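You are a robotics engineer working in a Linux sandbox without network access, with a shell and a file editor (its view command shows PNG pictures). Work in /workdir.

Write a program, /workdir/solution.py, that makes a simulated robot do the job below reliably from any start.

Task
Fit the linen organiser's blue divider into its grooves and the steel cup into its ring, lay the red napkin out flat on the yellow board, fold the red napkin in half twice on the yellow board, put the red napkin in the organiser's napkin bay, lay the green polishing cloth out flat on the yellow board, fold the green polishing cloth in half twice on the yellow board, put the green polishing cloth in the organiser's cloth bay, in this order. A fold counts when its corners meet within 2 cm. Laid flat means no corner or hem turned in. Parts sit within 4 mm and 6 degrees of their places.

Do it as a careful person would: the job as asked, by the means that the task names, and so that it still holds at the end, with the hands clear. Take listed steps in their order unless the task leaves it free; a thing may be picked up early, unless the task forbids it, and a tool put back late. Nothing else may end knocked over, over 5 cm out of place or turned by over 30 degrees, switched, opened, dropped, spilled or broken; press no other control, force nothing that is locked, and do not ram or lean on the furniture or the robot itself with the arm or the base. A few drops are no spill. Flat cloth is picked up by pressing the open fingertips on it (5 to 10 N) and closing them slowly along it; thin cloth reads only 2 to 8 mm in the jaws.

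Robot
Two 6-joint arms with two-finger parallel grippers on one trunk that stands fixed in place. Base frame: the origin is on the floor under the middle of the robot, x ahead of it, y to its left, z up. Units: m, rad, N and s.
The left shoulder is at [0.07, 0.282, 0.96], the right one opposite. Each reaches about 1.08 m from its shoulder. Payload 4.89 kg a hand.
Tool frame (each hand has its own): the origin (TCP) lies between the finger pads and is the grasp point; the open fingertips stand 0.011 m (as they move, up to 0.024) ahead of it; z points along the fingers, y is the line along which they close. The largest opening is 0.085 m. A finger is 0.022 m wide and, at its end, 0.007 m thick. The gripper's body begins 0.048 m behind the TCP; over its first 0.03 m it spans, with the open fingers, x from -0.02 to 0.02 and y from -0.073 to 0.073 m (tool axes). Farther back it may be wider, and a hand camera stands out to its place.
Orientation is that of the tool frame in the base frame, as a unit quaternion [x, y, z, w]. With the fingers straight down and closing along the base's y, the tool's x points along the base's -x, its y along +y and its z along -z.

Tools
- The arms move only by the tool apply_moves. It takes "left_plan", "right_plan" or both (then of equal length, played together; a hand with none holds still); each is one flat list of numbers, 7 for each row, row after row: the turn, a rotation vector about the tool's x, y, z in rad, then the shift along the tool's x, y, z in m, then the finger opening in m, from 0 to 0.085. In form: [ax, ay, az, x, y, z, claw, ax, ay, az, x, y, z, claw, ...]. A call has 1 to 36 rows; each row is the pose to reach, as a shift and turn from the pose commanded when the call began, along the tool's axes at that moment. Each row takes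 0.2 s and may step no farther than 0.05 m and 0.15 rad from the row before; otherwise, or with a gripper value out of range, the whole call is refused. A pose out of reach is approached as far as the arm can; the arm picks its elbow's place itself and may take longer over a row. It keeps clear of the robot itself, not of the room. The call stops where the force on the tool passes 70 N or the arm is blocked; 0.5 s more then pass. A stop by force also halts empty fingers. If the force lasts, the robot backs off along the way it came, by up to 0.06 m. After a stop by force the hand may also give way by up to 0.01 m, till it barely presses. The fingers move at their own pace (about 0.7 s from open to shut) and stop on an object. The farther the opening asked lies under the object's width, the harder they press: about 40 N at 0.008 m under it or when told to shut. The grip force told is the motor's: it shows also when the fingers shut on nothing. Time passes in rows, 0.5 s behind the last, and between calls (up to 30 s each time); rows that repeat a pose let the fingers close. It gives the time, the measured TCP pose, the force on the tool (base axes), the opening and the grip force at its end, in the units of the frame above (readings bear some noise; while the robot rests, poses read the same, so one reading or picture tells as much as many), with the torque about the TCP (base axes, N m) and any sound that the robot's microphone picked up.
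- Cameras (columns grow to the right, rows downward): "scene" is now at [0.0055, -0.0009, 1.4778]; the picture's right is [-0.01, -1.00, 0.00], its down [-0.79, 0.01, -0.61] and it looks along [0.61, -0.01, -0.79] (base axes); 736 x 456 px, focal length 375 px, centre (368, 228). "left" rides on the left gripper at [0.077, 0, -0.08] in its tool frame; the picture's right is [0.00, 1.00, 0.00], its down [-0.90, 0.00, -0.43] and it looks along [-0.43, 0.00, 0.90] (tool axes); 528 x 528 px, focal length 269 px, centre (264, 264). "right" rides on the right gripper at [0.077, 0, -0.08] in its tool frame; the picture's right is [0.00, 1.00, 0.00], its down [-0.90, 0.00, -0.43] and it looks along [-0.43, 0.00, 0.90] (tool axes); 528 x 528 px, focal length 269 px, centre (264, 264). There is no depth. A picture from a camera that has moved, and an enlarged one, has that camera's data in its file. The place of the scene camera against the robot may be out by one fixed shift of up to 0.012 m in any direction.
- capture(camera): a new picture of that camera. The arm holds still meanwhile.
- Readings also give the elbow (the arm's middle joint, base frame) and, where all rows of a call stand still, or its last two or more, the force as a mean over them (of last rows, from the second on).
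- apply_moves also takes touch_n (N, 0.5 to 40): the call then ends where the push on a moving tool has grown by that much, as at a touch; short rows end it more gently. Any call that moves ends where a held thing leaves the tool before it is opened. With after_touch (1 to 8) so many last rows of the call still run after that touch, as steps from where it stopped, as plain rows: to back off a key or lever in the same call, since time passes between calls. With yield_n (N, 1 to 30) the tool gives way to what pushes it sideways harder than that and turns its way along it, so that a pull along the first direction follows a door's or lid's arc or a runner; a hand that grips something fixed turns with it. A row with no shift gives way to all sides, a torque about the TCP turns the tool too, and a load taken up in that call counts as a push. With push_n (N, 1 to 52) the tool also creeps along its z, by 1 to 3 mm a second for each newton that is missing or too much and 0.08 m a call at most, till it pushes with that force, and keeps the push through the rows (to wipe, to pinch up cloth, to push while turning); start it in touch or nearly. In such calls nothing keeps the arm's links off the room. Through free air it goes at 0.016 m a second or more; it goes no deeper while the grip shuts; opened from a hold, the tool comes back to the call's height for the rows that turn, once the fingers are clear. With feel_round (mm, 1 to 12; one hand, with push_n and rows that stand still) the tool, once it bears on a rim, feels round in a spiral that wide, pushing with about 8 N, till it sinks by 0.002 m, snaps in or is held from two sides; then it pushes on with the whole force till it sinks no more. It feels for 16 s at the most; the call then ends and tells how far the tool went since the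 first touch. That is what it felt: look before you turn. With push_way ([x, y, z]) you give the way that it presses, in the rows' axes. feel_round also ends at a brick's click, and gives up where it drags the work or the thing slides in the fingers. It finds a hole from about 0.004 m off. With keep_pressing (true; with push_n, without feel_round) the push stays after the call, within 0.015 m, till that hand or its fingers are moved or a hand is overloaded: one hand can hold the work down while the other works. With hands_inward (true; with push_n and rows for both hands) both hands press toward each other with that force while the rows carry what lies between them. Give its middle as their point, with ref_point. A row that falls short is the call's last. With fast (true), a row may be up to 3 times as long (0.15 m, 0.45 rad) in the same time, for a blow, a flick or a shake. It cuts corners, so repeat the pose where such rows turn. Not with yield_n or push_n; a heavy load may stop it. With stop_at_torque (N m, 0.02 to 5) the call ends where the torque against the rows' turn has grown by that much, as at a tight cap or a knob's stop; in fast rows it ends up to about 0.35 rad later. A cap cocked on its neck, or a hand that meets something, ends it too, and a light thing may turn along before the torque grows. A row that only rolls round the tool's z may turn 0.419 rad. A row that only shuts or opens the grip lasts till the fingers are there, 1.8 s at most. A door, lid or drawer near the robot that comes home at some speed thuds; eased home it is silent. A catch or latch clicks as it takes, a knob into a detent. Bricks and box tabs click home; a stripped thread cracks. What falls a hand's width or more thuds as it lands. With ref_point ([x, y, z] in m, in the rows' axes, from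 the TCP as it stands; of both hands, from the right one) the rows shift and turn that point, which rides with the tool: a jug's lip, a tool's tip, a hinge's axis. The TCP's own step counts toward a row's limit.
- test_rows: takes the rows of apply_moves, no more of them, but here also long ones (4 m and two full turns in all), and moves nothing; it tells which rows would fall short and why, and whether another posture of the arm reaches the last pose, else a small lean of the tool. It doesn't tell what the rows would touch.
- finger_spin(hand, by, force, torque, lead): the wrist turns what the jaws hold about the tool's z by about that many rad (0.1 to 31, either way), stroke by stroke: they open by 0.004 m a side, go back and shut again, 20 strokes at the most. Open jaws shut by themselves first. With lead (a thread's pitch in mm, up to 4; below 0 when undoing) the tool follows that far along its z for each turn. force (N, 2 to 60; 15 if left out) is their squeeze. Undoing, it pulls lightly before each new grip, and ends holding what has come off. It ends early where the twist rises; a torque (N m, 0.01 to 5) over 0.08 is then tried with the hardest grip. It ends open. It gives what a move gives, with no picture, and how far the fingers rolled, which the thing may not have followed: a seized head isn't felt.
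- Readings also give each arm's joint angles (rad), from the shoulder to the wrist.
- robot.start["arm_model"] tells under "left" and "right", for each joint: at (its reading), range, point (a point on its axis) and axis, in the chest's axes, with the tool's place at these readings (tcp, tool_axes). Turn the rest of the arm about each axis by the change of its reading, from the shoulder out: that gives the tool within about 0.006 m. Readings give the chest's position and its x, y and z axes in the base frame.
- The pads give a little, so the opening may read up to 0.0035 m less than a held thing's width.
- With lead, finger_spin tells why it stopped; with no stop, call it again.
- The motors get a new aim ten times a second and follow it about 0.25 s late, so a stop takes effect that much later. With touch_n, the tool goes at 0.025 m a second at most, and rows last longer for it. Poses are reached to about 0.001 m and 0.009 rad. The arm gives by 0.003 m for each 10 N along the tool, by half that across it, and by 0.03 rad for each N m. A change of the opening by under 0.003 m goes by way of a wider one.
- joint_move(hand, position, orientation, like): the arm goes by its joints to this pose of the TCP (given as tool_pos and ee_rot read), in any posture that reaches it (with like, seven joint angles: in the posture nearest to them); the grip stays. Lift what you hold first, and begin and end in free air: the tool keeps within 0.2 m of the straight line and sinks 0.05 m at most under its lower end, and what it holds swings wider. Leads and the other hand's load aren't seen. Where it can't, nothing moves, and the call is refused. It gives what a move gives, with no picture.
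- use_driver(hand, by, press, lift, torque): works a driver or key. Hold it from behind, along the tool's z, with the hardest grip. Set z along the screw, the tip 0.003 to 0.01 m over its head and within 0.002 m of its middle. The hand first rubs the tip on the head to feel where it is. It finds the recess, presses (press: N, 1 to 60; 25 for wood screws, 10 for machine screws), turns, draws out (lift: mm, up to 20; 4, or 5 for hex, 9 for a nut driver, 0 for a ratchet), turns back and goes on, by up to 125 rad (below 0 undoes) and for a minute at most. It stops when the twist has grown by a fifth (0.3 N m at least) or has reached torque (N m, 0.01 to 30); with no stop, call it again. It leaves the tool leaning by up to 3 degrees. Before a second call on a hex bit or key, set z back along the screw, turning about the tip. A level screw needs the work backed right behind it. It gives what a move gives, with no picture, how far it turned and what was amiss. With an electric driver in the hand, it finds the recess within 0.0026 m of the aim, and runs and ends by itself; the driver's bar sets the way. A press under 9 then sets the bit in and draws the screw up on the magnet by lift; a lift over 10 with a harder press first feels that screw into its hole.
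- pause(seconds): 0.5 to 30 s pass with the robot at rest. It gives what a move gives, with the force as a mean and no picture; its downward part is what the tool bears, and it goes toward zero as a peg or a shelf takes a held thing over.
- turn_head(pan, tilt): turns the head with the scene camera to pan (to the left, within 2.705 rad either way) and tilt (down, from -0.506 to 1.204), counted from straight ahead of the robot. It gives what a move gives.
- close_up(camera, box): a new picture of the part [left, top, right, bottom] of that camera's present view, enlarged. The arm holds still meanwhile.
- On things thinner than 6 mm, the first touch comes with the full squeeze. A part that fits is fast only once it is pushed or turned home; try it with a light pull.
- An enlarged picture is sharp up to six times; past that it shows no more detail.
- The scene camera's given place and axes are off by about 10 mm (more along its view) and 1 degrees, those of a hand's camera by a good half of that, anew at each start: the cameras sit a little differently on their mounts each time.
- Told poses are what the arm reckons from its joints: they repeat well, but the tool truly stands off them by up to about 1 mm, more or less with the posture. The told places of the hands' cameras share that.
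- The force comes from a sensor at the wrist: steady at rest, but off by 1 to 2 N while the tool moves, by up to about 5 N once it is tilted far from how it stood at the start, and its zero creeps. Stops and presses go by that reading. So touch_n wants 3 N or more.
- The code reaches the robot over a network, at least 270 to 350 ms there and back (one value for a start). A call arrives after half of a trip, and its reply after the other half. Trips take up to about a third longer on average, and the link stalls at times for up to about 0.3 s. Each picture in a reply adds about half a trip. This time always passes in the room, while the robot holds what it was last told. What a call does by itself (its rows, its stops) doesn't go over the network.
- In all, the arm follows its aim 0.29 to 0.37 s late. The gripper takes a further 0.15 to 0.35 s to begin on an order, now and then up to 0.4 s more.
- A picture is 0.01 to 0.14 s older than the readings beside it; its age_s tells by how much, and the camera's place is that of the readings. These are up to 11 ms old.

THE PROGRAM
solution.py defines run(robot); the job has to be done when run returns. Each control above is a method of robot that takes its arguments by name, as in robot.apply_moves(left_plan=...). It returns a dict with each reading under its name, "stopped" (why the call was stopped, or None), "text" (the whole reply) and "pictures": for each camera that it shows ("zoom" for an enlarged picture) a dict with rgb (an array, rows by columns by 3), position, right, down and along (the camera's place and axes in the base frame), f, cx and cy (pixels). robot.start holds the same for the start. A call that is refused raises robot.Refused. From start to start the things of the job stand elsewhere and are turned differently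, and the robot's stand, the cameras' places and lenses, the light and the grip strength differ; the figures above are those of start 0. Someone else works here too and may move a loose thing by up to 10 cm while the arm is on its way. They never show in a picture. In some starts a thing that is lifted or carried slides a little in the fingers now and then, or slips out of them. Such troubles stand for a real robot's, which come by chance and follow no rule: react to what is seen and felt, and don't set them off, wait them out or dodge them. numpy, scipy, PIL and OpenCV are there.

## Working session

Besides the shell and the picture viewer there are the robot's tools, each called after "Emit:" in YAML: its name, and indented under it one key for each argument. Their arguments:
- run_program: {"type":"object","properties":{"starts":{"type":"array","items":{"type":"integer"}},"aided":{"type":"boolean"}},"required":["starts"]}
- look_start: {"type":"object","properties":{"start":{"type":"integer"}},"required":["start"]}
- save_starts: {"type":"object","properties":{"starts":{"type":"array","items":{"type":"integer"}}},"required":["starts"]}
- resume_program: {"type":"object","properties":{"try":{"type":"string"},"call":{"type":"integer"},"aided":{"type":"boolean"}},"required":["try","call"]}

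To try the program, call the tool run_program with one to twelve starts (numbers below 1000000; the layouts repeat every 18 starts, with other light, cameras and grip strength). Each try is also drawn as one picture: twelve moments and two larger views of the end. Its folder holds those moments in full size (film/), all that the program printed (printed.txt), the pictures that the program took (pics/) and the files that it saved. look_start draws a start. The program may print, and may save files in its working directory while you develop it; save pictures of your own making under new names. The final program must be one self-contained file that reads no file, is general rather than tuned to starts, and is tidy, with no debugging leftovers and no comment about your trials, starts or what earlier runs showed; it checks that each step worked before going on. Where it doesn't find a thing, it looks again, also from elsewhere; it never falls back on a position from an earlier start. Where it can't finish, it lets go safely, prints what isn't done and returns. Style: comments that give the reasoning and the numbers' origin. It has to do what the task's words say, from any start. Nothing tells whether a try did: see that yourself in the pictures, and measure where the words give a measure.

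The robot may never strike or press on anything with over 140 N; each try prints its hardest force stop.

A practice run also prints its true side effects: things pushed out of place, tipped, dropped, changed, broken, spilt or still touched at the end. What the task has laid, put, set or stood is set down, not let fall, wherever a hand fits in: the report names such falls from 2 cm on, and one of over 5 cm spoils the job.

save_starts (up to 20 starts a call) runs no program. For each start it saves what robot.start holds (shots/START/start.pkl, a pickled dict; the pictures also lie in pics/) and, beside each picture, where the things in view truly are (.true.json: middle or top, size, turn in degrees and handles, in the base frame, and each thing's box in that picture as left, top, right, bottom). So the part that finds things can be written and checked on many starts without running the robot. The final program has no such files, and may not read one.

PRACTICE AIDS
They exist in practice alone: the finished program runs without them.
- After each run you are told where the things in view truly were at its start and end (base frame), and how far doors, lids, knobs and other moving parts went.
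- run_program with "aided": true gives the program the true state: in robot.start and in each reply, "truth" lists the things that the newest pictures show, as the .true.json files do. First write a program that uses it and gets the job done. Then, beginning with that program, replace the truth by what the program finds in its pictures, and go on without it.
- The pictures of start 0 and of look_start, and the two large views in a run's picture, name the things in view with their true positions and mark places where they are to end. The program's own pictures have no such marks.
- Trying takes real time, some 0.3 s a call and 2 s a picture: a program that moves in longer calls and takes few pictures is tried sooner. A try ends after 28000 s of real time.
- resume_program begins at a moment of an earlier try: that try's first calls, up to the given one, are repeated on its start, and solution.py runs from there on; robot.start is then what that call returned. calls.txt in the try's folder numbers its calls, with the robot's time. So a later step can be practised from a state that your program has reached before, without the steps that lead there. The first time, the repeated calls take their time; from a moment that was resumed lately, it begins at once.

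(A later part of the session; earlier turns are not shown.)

```bash
cd /workdir/dev; cat src/g_run.py; cat src/a_head.py; cat src/b_motion.py
```

```text
# ---------------------------------------------------------------- the job

def withdraw(hands):
    """Set down on the board whatever a hand still holds, and take both hands clear."""
    for hand, u in ((RIGHT, .08), (LEFT, -.08)):
        if hands.holds(hand):
            hands.travel({hand: (U * u + UP * hands.CLEAR, hands.rot(hand), 0.)})
            hands.go({hand: (U * u, None, None)}, step=.005, touch_n=5)
            hands.grip(OPEN, hand)
        hands.park(hand)


def run(robot):
    hands = Hands(robot)
    eyes = Eyes(hands)
    parts, cloths = Parts(hands, eyes), Cloths(hands, eyes)
    steps = [('find the board and the organiser', eyes.survey),
             ('fit the divider', parts.fit_divider), ('fit the cup', parts.fit_cup)]
    for colour in CLOTHS:
        steps += [(f'{verb} the {colour} cloth', partial(step, colour))
                  for verb, step in (('lay out', cloths.lay_out), ('fold', cloths.fold_once),
                                     ('fold again', cloths.fold_again), ('put away', cloths.stow))]
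    for done, (_, step) in enumerate(steps):
        try:
            step()
        except (Unfinished, robot.Refused) as reason:
            print(f'Stopped: {reason}. Not done: ' + ', '.join(name for name, _ in steps[done:]) + '.')
            break
    try:
        if eyes.organiser is not None:      # before that there is no board frame, and nothing is held
            withdraw(hands)
    except (Unfinished, robot.Refused) as reason:
        print(f'The hands could not be taken clear: {reason}.')
"""Stock the linen organiser: fit the divider and the cup, then fold and stow both cloths.

All places are in the board frame. Its origin is the middle of the yellow board's top, u points to
the organiser, v runs from the napkin bay to the cloth bay, and z is up. A hand's pose is the point
where its shut fingertips meet, with the tool's axes as the columns of a matrix.
"""
from functools import partial

import cv2
import numpy as np
from scipy.spatial.transform import Rotation

U, V, UP = np.eye(3)
LEFT, RIGHT = 'left', 'right'
HANDS = (LEFT, RIGHT)

# The things' own measures (m).
BOARD = np.array([.152, .147])      # half sizes
TABLE = -.004                       # the board is 4 mm thick
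LABEL = np.array([.060, .022])      # half sizes of the label on each bay's floor
DIVIDER = np.array([.0825, .0025, .0275])   # half sizes
DIVIDER_FOOT = .002                 # its lower edge while it stands in its rest
CUP_RADIUS, CUP_HEIGHT = .025, .070
CLOTHS = {'red': .25, 'green': .26}         # both are squares
# The organiser, measured from the middle between its grooves.
FLOOR, WALL, RING_TOP = .001, .031, .024
LABELS = {'red': -.090 * V, 'green': .090 * V}
BAYS = {'red': -.087 * V, 'green': .087 * V}
RING = np.array([-.1172, .1440, 0])

# The gripper (m).
OPEN = .085
FINGER = .007                       # a finger's thickness at its end
TIP = .024                          # the shut fingertips, ahead of the TCP
CAMERA = np.array([.077, 0, -.080 - TIP])   # the hand camera, from the shut fingertips
WRIST = .266                        # the wrist, behind the shut fingertips


class Unfinished(Exception):
    """A step could not be done, in spite of its retries."""


def unit(v):
    return np.asarray(v, float) / np.linalg.norm(v)


def flat(p):
    return np.array([p[0], p[1], 0.])


def spin(axis, angle):
    return Rotation.from_rotvec(unit(axis) * angle).as_matrix()


def bearing(v):
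    return float(np.arctan2(v[1], v[0]))


def wrap(angle, period=2 * np.pi):
    return (angle + period / 2) % period - period / 2


def heading(way, lean=0.):
    """Tool axes with the fingers down, closing across `way`, and the camera looking along it.

    A positive lean swings the fingers toward `way`.
    """
    x = -unit(flat(way))
    return np.column_stack([x, np.cross(-UP, x), -UP]) @ spin(-V, lean)


def ground(point):
    """The height of what lies under a point: the board or the table."""
    return 0. if (np.abs(point[:2]) < BOARD).all() else TABLE


def fit(residuals, guess, spread, gates):
    """Gauss-Newton fit that trusts `guess` within `spread`. Residuals that are nan or over a gate are ignored."""
    guess, spread = np.array(guess, float), np.array(spread, float)
    x = guess.copy()
    for gate in gates:
        r = residuals(x)
        slopes = np.nan_to_num(np.column_stack([(residuals(x + step * 1e-3) - r) * 1e3 for step in np.diag(spread)]))
        r = np.nan_to_num(r, nan=gate)
        weights = np.clip(1 - (r / gate) ** 2, 0, 1) ** 2 / gate ** 2
        x = x - spread * np.linalg.solve(slopes.T @ (slopes * weights[:, None]) + np.eye(len(x)),
                                         slopes.T @ (weights * r) + (x - guess) / spread)
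    return x


# ---------------------------------------------------------------- moving

class Arm:
    """One arm's kinematics in the base frame, from the model that the robot gives at the start."""

    def __init__(self, model, chest, chest_axes):
        live = [i for i, axis in enumerate(model['axis']) if np.any(axis)]
        self.rest = np.array(model['at'])[live]
        self.limits = np.array(model['range'])[live]
        self.points = np.array(model['point'])[live] @ chest_axes + chest
        self.axes = np.array([unit(model['axis'][i]) for i in live]) @ chest_axes
        self.tcp = np.array(model['tcp']) @ chest_axes + chest
        self.tool = (np.array(model['tool_axes']) @ chest_axes).T

    def forward(self, angles):
        R, shift, points, axes = np.eye(3), np.zeros(3), [], []
        turns = Rotation.from_rotvec(self.axes * (angles - self.rest)[:, None]).as_matrix()
        for turn, point, axis in zip(turns, self.points, self.axes):
            points.append(R @ point + shift)
            axes.append(R @ axis)
            shift = shift + R @ (point - turn @ point)
            R = R @ turn
        return R @ self.tcp + shift, R @ self.tool, np.array(points), np.array(axes)

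    def reaches(self, tcp, R):
        """Whether the pose has a posture with the elbow still bent and no joint at its stop."""
        angles = self.rest.copy()
        for _ in range(30):
            at, turned, points, axes = self.forward(angles)
            error = np.r_[tcp - at, Rotation.from_matrix(R @ turned.T).as_rotvec() * .3]
            if np.linalg.norm(error) < 3e-4:
                angles[5] = wrap(angles[5])
                slack = min((angles - self.limits[:, 0]).min(), (self.limits[:, 1] - angles).min())
                return angles[2] > .25 and slack > .05
            J = np.c_[np.cross(axes, at - points), axes * .3].T
            step = J.T @ np.linalg.solve(J @ J.T + 1e-4 * np.eye(6), error)
            angles += step * min(1, .5 / np.abs(step).max())
            angles[2] = max(angles[2], .02)
        return False


class Hands:
    """Both arms, moved in the board frame. A goal is (point, axes, opening); None keeps a part."""

    PARKS = {LEFT: (np.array([-.40, .10, .19]), heading(U)), RIGHT: (np.array([.08, -.30, .19]), heading(V))}
    CLEAR = .10     # fingertips this high pass over everything on the work table

    def __init__(self, robot):
        self.robot = robot
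        self.last = dict(robot.start)
        self.origin, self.axes = np.zeros(3), np.eye(3)
        self.offset = {hand: np.zeros(3) for hand in HANDS}     # where a tool truly stands, from its reading
        chest = np.array(self.last['chest position']), np.array(self.last['chest axes'])
        self.arms = {hand: Arm(self.last['arm_model'][hand], *chest) for hand in HANDS}
        self.claw = {hand: min(OPEN, self.gap(hand)) for hand in HANDS}

    def call(self, control, **arguments):
        reply = getattr(self.robot, control)(**arguments)
        self.last.update(reply)
        return reply

    def local(self, point):
        return (np.array(point) - self.origin) @ self.axes

    def rot(self, hand):
        return self.axes.T @ Rotation.from_quat(self.last[hand + '_ee_rot']).as_matrix()

    def pos(self, hand):
        return self.local(self.last[hand + '_tool_pos']) + self.offset[hand] + self.rot(hand)[:, 2] * TIP

    def gap(self, hand):
        return self.last[hand + '_finger_gap']

    def holds(self, hand):
        """Shut on nothing, the fingers read 0; one layer of cloth reads 1.5 mm."""
        return self.claw[hand] == 0 and self.gap(hand) > .0005

    def force(self, hand):
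        return np.array(self.last[hand + '_ft_force']) @ self.axes

    def reaches(self, hand, point, R):
        return self.arms[hand].reaches(self.origin + self.axes @ (point - R[:, 2] * TIP), self.axes @ R)

    def outward(self, hand, point):
        """The level way from the arm's first joint to the point."""
        return flat(point - self.local(self.arms[hand].points[0]))

    def down(self, hand):
        """Straight down, in the hand's axes."""
        return [float(x) for x in -self.rot(hand)[2]]

    def play(self, paths, **options):
        """Run each hand's list of goals as rows. Returns why it stopped early, or None."""
        count = max(map(len, paths.values()))
        for first in range(0, count, 36):
            plans = {}
            for hand, path in paths.items():
                if first and np.linalg.norm(path[min(first, len(path)) - 1][0] - self.pos(hand)) > .03:
                    return 'out of reach'
                R0 = self.rot(hand)
                tcp = self.pos(hand) - R0[:, 2] * TIP
                rows = []
                for point, R, claw in (path + path[-1:] * (count - len(path)))[first:first + 36]:
                    rows += [*Rotation.from_matrix(R0.T @ R).as_rotvec(), *(point - R[:, 2] * TIP - tcp) @ R0, claw]
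                    self.claw[hand] = claw
                plans[hand + '_plan'] = [float(x) for x in rows]
            stopped = self.call('apply_moves', **plans, **options)['stopped']
            if stopped:
                return stopped
        return None

    def split(self, hand, point, R):
        """The tool's axes as a heading angle and a tilt vector.

        The wrist cannot roll through the heading that faces the arm's own base, so the angle is
        counted from the opposite one. The wrist stands 0.127 m beside the plane of the arm.
        """
        hinge = np.cross(-UP, R[:, 2])
        sine = np.linalg.norm(hinge)
        tilt = hinge / max(sine, 1e-9) * np.arctan2(sine, -R[2, 2])
        way = -(Rotation.from_rotvec(-tilt).as_matrix() @ R)[:, 0]
        out = self.outward(hand, point - R[:, 2] * WRIST)
        middle = bearing(out) + (1 if hand == LEFT else -1) * np.arcsin(.127 / np.linalg.norm(out))
        return np.r_[middle + wrap(bearing(way) - middle), tilt]

    def go(self, goals, step=.04, turn=.13, hold=0, **options):
        """Move the hands together along straight lines through their goals, then hold for some rows."""
        goals = {hand: goal if isinstance(goal, list) else [goal] for hand, goal in goals.items()}
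        paths = {hand: [(self.pos(hand), self.rot(hand), self.claw[hand])] for hand in goals}
        for leg in range(max(map(len, goals.values()))):
            legs, rows = {}, 1
            for hand, goal in goals.items():
                a = paths[hand][-1]
                b = [old if new is None else new for old, new in zip(a, goal[min(leg, len(goal) - 1)])]
                start = self.split(hand, *a[:2])
                change = self.split(hand, *b[:2]) - start
                angle = np.linalg.norm(change)
                rows = max(rows, (np.linalg.norm(b[0] - a[0]) + TIP * angle) / step, angle / turn)
                legs[hand] = a[0], b[0] - a[0], start, change, b[2]
            rows = int(np.ceil(rows))
            for hand, (point, shift, start, change, claw) in legs.items():
                for part in np.arange(1, rows + 1) / rows:
                    angle, *tilt = start + change * part
                    R = Rotation.from_rotvec(tilt).as_matrix() @ heading([np.cos(angle), np.sin(angle)])
                    paths[hand].append((point + shift * part, R, claw))
        return self.play({hand: path[1:] + path[-1:] * hold for hand, path in paths.items()}, **options)

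    def travel(self, goals, hold=1):
        """Go up, across and down to each hand's goal."""
        def raised(point):
            return flat(point) + UP * max(point[2], self.CLEAR)
        for inward in (0, .03):     # a stretched arm can rise only if it also draws in
            starts = {hand: self.pos(hand) - unit(self.outward(hand, self.pos(hand))) * inward for hand in goals}
            stopped = self.go({hand: [(raised(starts[hand]), None, None), (raised(point), R, claw), (point, R, claw)]
                               for hand, (point, R, claw) in goals.items()}, step=.045, hold=hold)
            if stopped and stopped != 'out of reach' and 'left the tool' not in stopped:
                raise Unfinished('an arm was stopped on its way: ' + stopped)
            if all(np.linalg.norm(self.pos(hand) - goal[0]) < .03 for hand, goal in goals.items()):
                return

    def park(self, *hands):
        away = [hand for hand in hands if np.linalg.norm(self.pos(hand) - self.PARKS[hand][0]) > .02]
        if away:
            self.travel({hand: (*self.PARKS[hand], OPEN) for hand in away}, hold=0)

    def grip(self, claw, *hands):
        self.claw.update({hand: claw for hand in hands})
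        self.call('apply_moves', **{hand + '_plan': [0.] * 6 + [float(claw)] for hand in hands})

    def press(self, hand, force, rows, **options):
        """Creep straight down until the hand pushes with this force."""
        return self.play({hand: [(self.pos(hand), self.rot(hand), self.claw[hand])] * rows},
                         push_n=force, push_way=self.down(hand), **options)
```

```bash
cd /workdir/dev; cat src/c_vision.py; cat src/d_eyes.py
```

```text
# ---------------------------------------------------------------- seeing

# Hue range (degrees) and least saturation; wide enough for the cameras' colour casts.
# The blue limit leaves out the pale blue of the next table.
COLOURS = {'yellow': (40, 72, .24), 'red': (-20, 16, .42), 'green': (110, 180, .20), 'blue': (190, 235, .34)}


def disc(radius):
    return cv2.getStructuringElement(cv2.MORPH_ELLIPSE, (2 * radius + 1,) * 2)


def blobs(mask):
    """The outer contours in a mask, largest first."""
    found = cv2.findContours(mask.astype(np.uint8), cv2.RETR_EXTERNAL, cv2.CHAIN_APPROX_NONE)[0]
    return sorted((contour[:, 0] for contour in found), key=cv2.contourArea, reverse=True)


def rectangle(points):
    """Middle, angle of the long side and (long, short) sizes of the least rectangle round the points."""
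    middle, size, angle = cv2.minAreaRect(np.float32(points)[:, :2] * 1000)
    angle = np.radians(angle) + (np.pi / 2 if size[1] > size[0] else 0)
    return flat(middle) / 1000, wrap(angle, np.pi), np.sort(size)[::-1] / 1000


def edge_ways(image, grain):
    """Cosine and sine of the gradient's doubled angle, fading to 0 for slopes under `grain`.

    Doubled, because steel is lighter than its ground here and darker there.
    """
    image = cv2.GaussianBlur(image, (0, 0), .8)
    gu, gv = (cv2.Sobel(image, cv2.CV_32F, *order, scale=1 / 8) for order in ((1, 0), (0, 1)))
    power = (gu * gu + gv * gv + grain ** 2).sum(2)
    return (gu * gu - gv * gv).sum(2) / power, (2 * gu * gv).sum(2) / power


class View:
    """A picture with its camera, which `locate` sets in the board frame."""

    def __init__(self, camera, picture):
        self.camera, self.rgb, self.f = camera, picture['rgb'], picture['f']
        self.centre = np.array([picture['cx'], picture['cy']]) - .5
        self.told = np.array(picture['position']), np.column_stack([picture[k] for k in ('right', 'down', 'along')])
        self.outlines, self.edges = {}, None

    def locate(self, origin, axes, mount):
        """`mount` is how the camera truly sits against its told place: a shift and a turn."""
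        place, R = self.told
        self.place = (place + R @ mount[:3] - origin) @ axes
        self.R = axes.T @ R @ Rotation.from_rotvec(mount[3:]).as_matrix()
        return self

    def pixels(self, points):
        seen = (points - self.place) @ self.R
        return self.centre + self.f * seen[..., :2] / np.maximum(seen[..., 2:], 1e-3)

    def cast(self, pixels, z):
        """Where the pixels' rays meet the level plane at this height."""
        rays = np.c_[(pixels - self.centre) / self.f, np.ones(len(pixels))] @ self.R.T
        return self.place + rays * ((z - self.place[2]) / np.minimum(rays[:, 2:], -1e-3))

    def plan(self, image, z, middle, half, step):
        """The image as seen straight down on a level plane; columns follow u and rows follow v."""
        u, v = np.meshgrid(*(m + np.arange(-half, half + step / 2, step) for m in middle[:2]))
        where = self.pixels(np.dstack([u, v, np.full_like(u, z)])).astype(np.float32)
        return cv2.remap(np.float32(image), where[..., 0], where[..., 1], cv2.INTER_LINEAR)

    def mask(self, colour):
        low, high, least = COLOURS[colour]
        smooth = cv2.GaussianBlur(np.float32(self.rgb) / 255, (0, 0), .8)
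        hue, saturation, value = np.moveaxis(cv2.cvtColor(smooth, cv2.COLOR_RGB2HSV), -1, 0)
        return ((hue - low) % 360 < high - low) & (saturation > least) & (value > .15)

    def outline(self, colour):
        """Points where the colour falls to half its strength, to a quarter of a pixel."""
        if colour not in self.outlines:
            r, g, b = np.moveaxis(cv2.GaussianBlur(np.float32(self.rgb), (0, 0), .7), -1, 0)
            strength = {'yellow': g - b, 'red': r - g, 'green': g - r}[colour]
            inner = cv2.erode(np.float32(self.mask(colour)), disc(1))
            level = cv2.blur(strength * inner, (21, 21)) / np.maximum(cv2.blur(inner, (21, 21)), 1e-3)
            # The board and the labels are some 100 strong; dark things that the board lights are under 25.
            share = cv2.resize(np.where(level > 30, strength / np.maximum(level, 30), 0), None, fx=4, fy=4)
            edges = [(edge[::16] - 1.5) / 4 for edge in blobs(share > .5) if cv2.contourArea(edge) > 2000]
            self.outlines[colour] = self.within(np.vstack(edges + [np.zeros((0, 2))]))
        return self.outlines[colour]

    def within(self, pixels):
        return pixels[((pixels > 3) & (pixels < np.array(self.rgb.shape[1::-1]) - 4)).all(1)]

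    def outside(self, colour, z, middle, yaw, half):
        """The colour's outline on a plane, and how many pixels it lies outside a rectangle there."""
        points = self.cast(self.outline(colour), z)
        beyond = (np.abs(((points - middle) @ spin(UP, yaw))[:, :2]) - half).max(1)
        return points, beyond * self.f / np.linalg.norm(points - self.place, axis=1)

    def board_errors(self):
        """The cloths hide the board's -u edge, so that one is left out."""
        points, errors = self.outside('yellow', 0, 0, 0, BOARD)
        return np.where(points[:, 0] > -.09, errors, np.nan)

    def label_errors(self, organiser):
        middle, yaw = flat(organiser), organiser[2]
        return np.concatenate([self.outside(colour, FLOOR, middle + spin(UP, yaw) @ place, yaw, LABEL)[1]
                               for colour, place in LABELS.items()])

    def organiser_guess(self):
        """The organiser's (u, v, yaw) from a patch of the size of one of its labels, or None."""
        for colour, place in LABELS.items():
            for edge in blobs(cv2.morphologyEx(np.uint8(self.mask(colour)), cv2.MORPH_CLOSE, disc(2)))[:8]:
                middle, yaw, size = rectangle(self.cast(edge, FLOOR))
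                if np.abs(size / LABEL / 2 - 1).max() < .17 and middle[0] > BOARD[0] and abs(yaw) < .7:
                    return np.r_[(middle - spin(UP, yaw) @ place)[:2], yaw]
        return None

    def divider_errors(self, edge, middle, R):
        """How many pixels each edge point lies outside the outline of a divider in this pose."""
        signs = np.array([(a, b, c) for a in (-1, 1) for b in (-1, 1) for c in (-1, 1)])
        corners = self.pixels(middle + (signs * DIVIDER) @ R.T)
        hull = corners[cv2.convexHull(np.float32(corners), returnPoints=False)[:, 0]]
        sides = np.roll(hull, -1, 0) - hull
        normals = sides[:, ::-1] * [1, -1] / np.linalg.norm(sides, axis=1)[:, None]
        return (edge @ normals.T - (hull * normals).sum(1)).max(1)

    def divider_edge(self):
        pieces = [edge for edge in blobs(self.mask('blue')) if len(edge) > 60]
        return self.within(np.vstack(pieces + [np.zeros((0, 2))]))[::2]

    def upright_divider(self, foot):
        """The (u, v, yaw) of the divider, standing with its lower edge at this height, or None."""
        edge, best = self.divider_edge(), (0, None)

        def errors(x):
            return self.divider_errors(edge, flat(x) + UP * (foot + DIVIDER[2]), spin(UP, x[2]))
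        for piece in blobs(self.mask('blue'))[:3]:
            top = self.cast(piece, foot + 2 * DIVIDER[2])
            middle, yaw, size = rectangle(top)
            if not .09 < size[0] < .22:
                continue
            # Cast on the plane of the top edge, the side face falls toward the camera.
            away = spin(UP, yaw) @ V
            away *= np.sign(away @ (middle - self.place))
            middle = middle + away * (size[1] / 2 - DIVIDER[1])
            pose = fit(errors, [*middle[:2], yaw], [.03, .03, .2], (30, 20, 12, 8, 5, 3, 3, 3))
            best = max(best, ((np.abs(errors(pose)) < 2).sum() * 2 / len(piece), pose), key=lambda b: b[0])
        # The face that the yellow board lights may not show as blue, and then half the outline fits.
        return best[1] if best[0] > .33 else None

    def divider_ends(self, pose, foot):
        """Where the divider's top edge ends, along its length from `pose`; nan for an end out of view."""
        turn, along = spin(UP, pose[2]), np.arange(-.11, .11, .0002)
        line = flat(pose) + UP * (foot + 2 * DIVIDER[2]) + np.outer(along, turn @ U)
        where = np.float32([self.pixels(line + turn @ V * side) for side in (-.001, 0, .001)])
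        blue = cv2.remap(np.float32(self.rgb[..., 2]) - self.rgb[..., 0], where[..., 0], where[..., 1],
                         cv2.INTER_LINEAR, borderValue=np.nan).mean(0)
        ends = []
        for order in (slice(None), slice(None, None, -1)):
            strength = np.nan_to_num(blue[order])
            near = np.argmax(strength > 45)
            # Half way between the ground and the edge's own blue, 2 to 5 mm inside.
            level = (strength[near + 10:near + 25].mean() + strength[max(near - 20, 0)]) / 2 if near < 600 else np.inf
            first = np.argmax(strength > level)
            ends.append(along[order][first] if first > 10 and np.isfinite(blue[order][first - 10]) else np.nan)
        return np.array(ends)

    def cloth(self, colour, low=(-.5, -.4), high=(.17, .4), least=7000):
        """The outline of the largest piece of this cloth between two places, or None."""
        def above(mask):
            return np.uint8(self.plan(mask, .002, (0, 0), .5, .001) > .5)
        places = np.dstack(np.meshgrid(*[np.arange(-500, 501) / 1000] * 2))
        piece = above(self.mask(colour)) & ((places > low) & (places < high)).all(2)
        piece = cv2.morphologyEx(cv2.morphologyEx(piece, cv2.MORPH_OPEN, disc(1)), cv2.MORPH_CLOSE, disc(9))
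        # The green cloth has a pale border, 10 mm wide. On the board, a hem ends where the yellow begins.
        piece = cv2.dilate(piece, np.ones((21, 21) if colour == 'green' else (1, 1)))
        piece |= cv2.dilate(piece, disc(5)) & (np.abs(places) < BOARD - .003).all(2)
        piece &= ~above(np.any([self.mask(other) for other in COLOURS if other != colour], 0))
        edges = blobs(cv2.morphologyEx(piece, cv2.MORPH_OPEN, disc(1)))
        if edges and cv2.contourArea(edges[0]) > least:
            return np.c_[edges[0] / 1000 - .5, np.zeros(len(edges[0]))]
        return None

    def rim_scores(self, z, middle, half, step):
        """For each place in a square, the share of a circle of the cup's size that shows as an edge."""
        margin = int(round(CUP_RADIUS / step)) + 4
        ways = edge_ways(self.plan(np.sqrt(self.rgb / 255), z, middle, half + margin * step, step), 12 * step)
        u, v = np.meshgrid(*[np.arange(-margin, margin + 1) * step] * 2)
        ring = np.exp(-((np.hypot(u, v) - CUP_RADIUS + .0005) / .0012) ** 2)
        angle = 2 * np.arctan2(v, u)
        scores = sum(cv2.filter2D(part, -1, np.float32(ring * wave(angle) / ring.sum()))
                     for part, wave in zip(ways, (np.cos, np.sin)))
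        return scores[margin:-margin, margin:-margin]

    def side_scores(self, places, yaw):
        """For a cup that lies at each place, how well its two sides and two ends all show as edges."""
        if self.edges is None:
            self.edges = cv2.GaussianBlur(np.dstack(edge_ways(np.sqrt(np.float32(self.rgb) / 255), .012)), (0, 0), 1.2)
            # The green cloth's checks make rectangles of all sizes.
            self.edges[cv2.erode(cv2.dilate(np.uint8(self.mask('green')), disc(7)), disc(10)) > 0] = 0
        axis, side = spin(UP, yaw).T[:2]
        seen = self.place - places
        facing = np.arctan2(seen @ side, seen[:, 2])[:, None]
        grazing = np.arccos(CUP_RADIUS / np.hypot(seen @ side, seen[:, 2]))[:, None]
        run, ones = np.linspace(-.9, .9, 9)[None], np.ones((1, 9))
        scores = []
        for along, around in [(run, ones), (run, -ones), (ones, run * .8), (-ones, run * .8)]:
            angle = (facing + grazing * around)[..., None]
            line = self.pixels(places[:, None] + axis * along[..., None] * CUP_HEIGHT / 2
                               + (side * np.sin(angle) + UP * np.cos(angle)) * CUP_RADIUS).astype(np.float32)
            way = np.gradient(line[..., 0] + 1j * line[..., 1], axis=1)
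            found = cv2.remap(self.edges, line[..., 0], line[..., 1], cv2.INTER_LINEAR) @ [1, 1j]
            scores.append(-(found / (way / np.abs(way)) ** 2).real.mean(1))
        return (np.mean(scores, 0) + np.min(scores, 0)) / 2


def lying_cup(views, middle, half):
    """The best place and axis for a cup on its side in a square, and their score from 0 to 1."""
    span = np.arange(-half, half, .004)
    places = np.array([[middle[0] + u, middle[1] + v, CUP_RADIUS + TABLE / 2] for u in span for v in span])
    yaws = np.arange(0, np.pi, np.pi / 24)
    scores = np.array([np.mean([view.side_scores(places, yaw) for view in views], 0) for yaw in yaws])
    turn, index = np.unravel_index(scores.argmax(), scores.shape)
    return flat(places[index]), spin(UP, yaws[turn]) @ U, scores.max()


def cup_rim(views, z, middle, half, step=.001):
    """The best place for the cup's rim at this height in a square, and its score from 0 to 1."""
    scores = np.mean([view.rim_scores(z, middle, half, step) for view in views], 0)
    row, column = np.unravel_index(scores.argmax(), scores.shape)
    return flat(middle) + flat(np.array([column, row]) * step - half), scores.max()


class Eyes:
    """Takes pictures, and finds the board frame and how the hand cameras sit on their mounts."""

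    # Camera place, heading and lean of the survey. Opposite headings tell a camera's own shift
    # from the board's, and the spread of places tells its roll from the board's turn.
    SURVEY = {
        RIGHT: [((.17, -.10, .27), V, 0), ((.26, -.07, .20), V, 0), ((.25, 0, .27), -U, 0), ((.12, .02, .20), U, 0),
                ((.03, 0, .27), U, 0), ((-.06, .04, .24), V, .2)],
        LEFT: [((-.08, -.03, .22), V, 0), ((-.10, 0, .27), U, 0), ((-.03, .18, .27), -V, 0), ((.15, .05, .21), -U, -.35),
               ((-.12, .15, .22), U, 0), ((-.30, .02, .30), U, 0)]}

    OVER_BAYS = (.25, .02, .27), -U, -.2

    def __init__(self, hands):
        self.hands = hands
        self.mounts = {camera: np.zeros(6) for camera in (LEFT, RIGHT, 'scene')}
        self.organiser = None       # (u, v, yaw)
        self.edge = None            # the v of the table's front edge

    def placed(self, view):
        hands = self.hands
        origin = hands.origin - hands.axes @ hands.offset.get(view.camera, np.zeros(3))
        return view.locate(origin, hands.axes, self.mounts[view.camera])

    def snap(self, camera):
        return self.placed(View(camera, self.hands.call('capture', camera=camera)['pictures'][camera]))

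    def look(self, hand, place, way, lean=0.):
        """Bring a hand's camera to this place and take a picture."""
        R = heading(way, lean)
        self.hands.travel({hand: (np.array(place) - R @ CAMERA, R, OPEN)})
        return self.snap(hand)

    def in_organiser(self, place):
        return flat(self.organiser) + spin(UP, self.organiser[2]) @ place

    def sight_board(self):
        """A first board frame from the head camera, good to some 3 cm. The labels tell which way is u."""
        hands, view = self.hands, self.snap('scene')
        heights = np.arange(.55, .95, .002)
        for edge in blobs(view.mask('yellow'))[:2]:
            # The board's known size tells its height.
            view.locate(np.zeros(3), np.eye(3), np.zeros(6))
            z = min(heights, key=lambda z: abs(rectangle(view.cast(edge, z))[2].sum() - 2 * BOARD.sum()))
            middle, yaw, size = rectangle(view.cast(edge, z))
            for quarter in range(4 if np.abs(size - 2 * BOARD).max() < .02 else 0):
                origin, axes = middle + UP * z, spin(UP, yaw + quarter * np.pi / 2)
                self.organiser = view.locate(origin, axes, np.zeros(6)).organiser_guess()
                if self.organiser is not None:
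                    hands.origin, hands.axes = origin, axes
                    return True
        return False

    def find_board(self):
        hands = self.hands
        if self.sight_board():
            return
        # The hands may hide the labels: take them up and aside, then look round.
        hands.go({hand: [(flat(hands.pos(hand)) + UP * 1.08, None, None), (np.array([.5, side, 1.08]), None, None)]
                  for hand, side in ((LEFT, .42), (RIGHT, -.5))})
        for pan, tilt in ((0, .9), (-.3, .8), (.3, .8), (-.8, .8), (.8, .8), (0, .6)):
            hands.call('turn_head', pan=pan, tilt=tilt)
            if self.sight_board():
                return
        raise Unfinished('the yellow board and the organiser were not found')

    def touch_board(self):
        """No picture from above tells the board's height from the camera's, so feel it."""
        hands = self.hands
        hands.travel({RIGHT: (np.array([.03, -.04, .07]), heading(V), 0.)})
        for _ in range(3):
            if hands.go({RIGHT: (hands.pos(RIGHT) - UP * .05, None, None)}, step=.005, touch_n=4):
                hands.press(RIGHT, 4, 5)
                hands.origin = hands.origin + UP * hands.pos(RIGHT)[2]
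                return
        raise Unfinished('the board was not felt where it was seen')

    def touch_edge(self):
        """Feel for the table's front edge with the shut fingertips, from the open side."""
        hands, R = self.hands, spin(U, 1.) @ heading(U)
        hands.travel({RIGHT: (np.array([.12, -BOARD[1] - .07, TABLE - .016]), R, 0.)})
        if not hands.go({RIGHT: (hands.pos(RIGHT) + V * .07, None, None)}, step=.004, touch_n=4):
            raise Unfinished("the table's edge was not felt before the board")
        # What touches is the upper finger's outer edge.
        self.edge = hands.pos(RIGHT)[1] + FINGER * np.cos(1.)
        hands.go({RIGHT: (hands.pos(RIGHT) - V * .02, None, None)})

    def calibrate(self, views):
        """Fit the board frame, the organiser and both camera mounts to the edges in these pictures."""
        hands = self.hands
        origin, axes = hands.origin, hands.axes

        def errors(x, labels, views=views):
            hands.origin, hands.axes = origin + axes @ flat(x), axes @ spin(UP, x[2])
            self.organiser, self.mounts[LEFT], self.mounts[RIGHT] = x[3:6], x[6:12], x[12:18]
            hands.offset[LEFT] = flat(x[20:])       # the arms may differ by 2 mm; the right one sets the frame
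            # Two numbers are how far each camera's blur moves an edge, in pixels.
            return np.concatenate([
                np.r_[self.placed(view).board_errors(), view.label_errors(self.organiser) if labels else []]
                - x[18 + (view.camera == RIGHT)] for view in views])
        spread = [.03, .03, .05] * 2 + [.005, .005, .01, .008, .008, .008] * 2 + [.3, .3, .002, .002]
        # The frame comes first, or the mounts would take up its error. The labels come last: they are
        # narrower than the first frame may be off.
        x = np.zeros(len(spread))
        x[:3] = fit(lambda frame: errors(np.r_[frame, x[3:]], False), x[:3], spread[:3], (60, 60, 50, 40, 30, 30, 25, 25))
        x = fit(lambda x: errors(x, False), x, spread, (25, 25, 20, 20, 15, 12, 8, 5))
        errors(x, False)
        guesses = [guess for guess in (view.organiser_guess() for view in views) if guess is not None]
        if not guesses:
            return False
        x[3:6] = np.median(guesses, 0)
        x = fit(lambda x: errors(x, True), x, spread, (10, 8, 5, 3, 2, 2, 1.5, 1.5))
        # With a right fit, most points that lie near an edge lie on it, in every picture.
        misfits = [np.abs(errors(x, True, [view])) for view in views]
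        return all((misfit < 1.5).sum() > max(20, .5 * (misfit < 10).sum()) for misfit in misfits)

    def survey(self):
        hands = self.hands
        self.find_board()
        hands.park(*HANDS)
        self.touch_board()
        for _ in range(2):
            views = []
            for hand, stations in self.SURVEY.items():
                views += [self.look(hand, *station) for station in stations]
                hands.park(hand)
            if self.calibrate(views):
                return self.touch_edge()
        raise Unfinished('the pictures of the board and the organiser do not agree')

    def read_labels(self, views):
        """The organiser's (u, v, yaw) as these pictures show it, or None. A cloth may cover one label."""
        guesses = [guess for guess in (view.organiser_guess() for view in views) if guess is not None]
        if not guesses:
            return None
        return fit(lambda x: np.concatenate([view.label_errors(x) for view in views]),
                   np.median(guesses, 0), [.02, .02, .1], (12, 8, 5, 3, 2, 2))

    def find_organiser(self):
        """The organiser is loose, so look anew where it is. Returns the pictures."""
        self.hands.park(LEFT)
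        for stations in ((((.17, -.10, .27), V), ((.12, .02, .20), U), self.OVER_BAYS), (((.12, -.05, .36), U),)):
            views = [self.look(RIGHT, *station) for station in stations]
            organiser = self.read_labels(views)
            if organiser is not None:
                self.organiser = organiser
                return views
        raise Unfinished('the organiser was not found')
```

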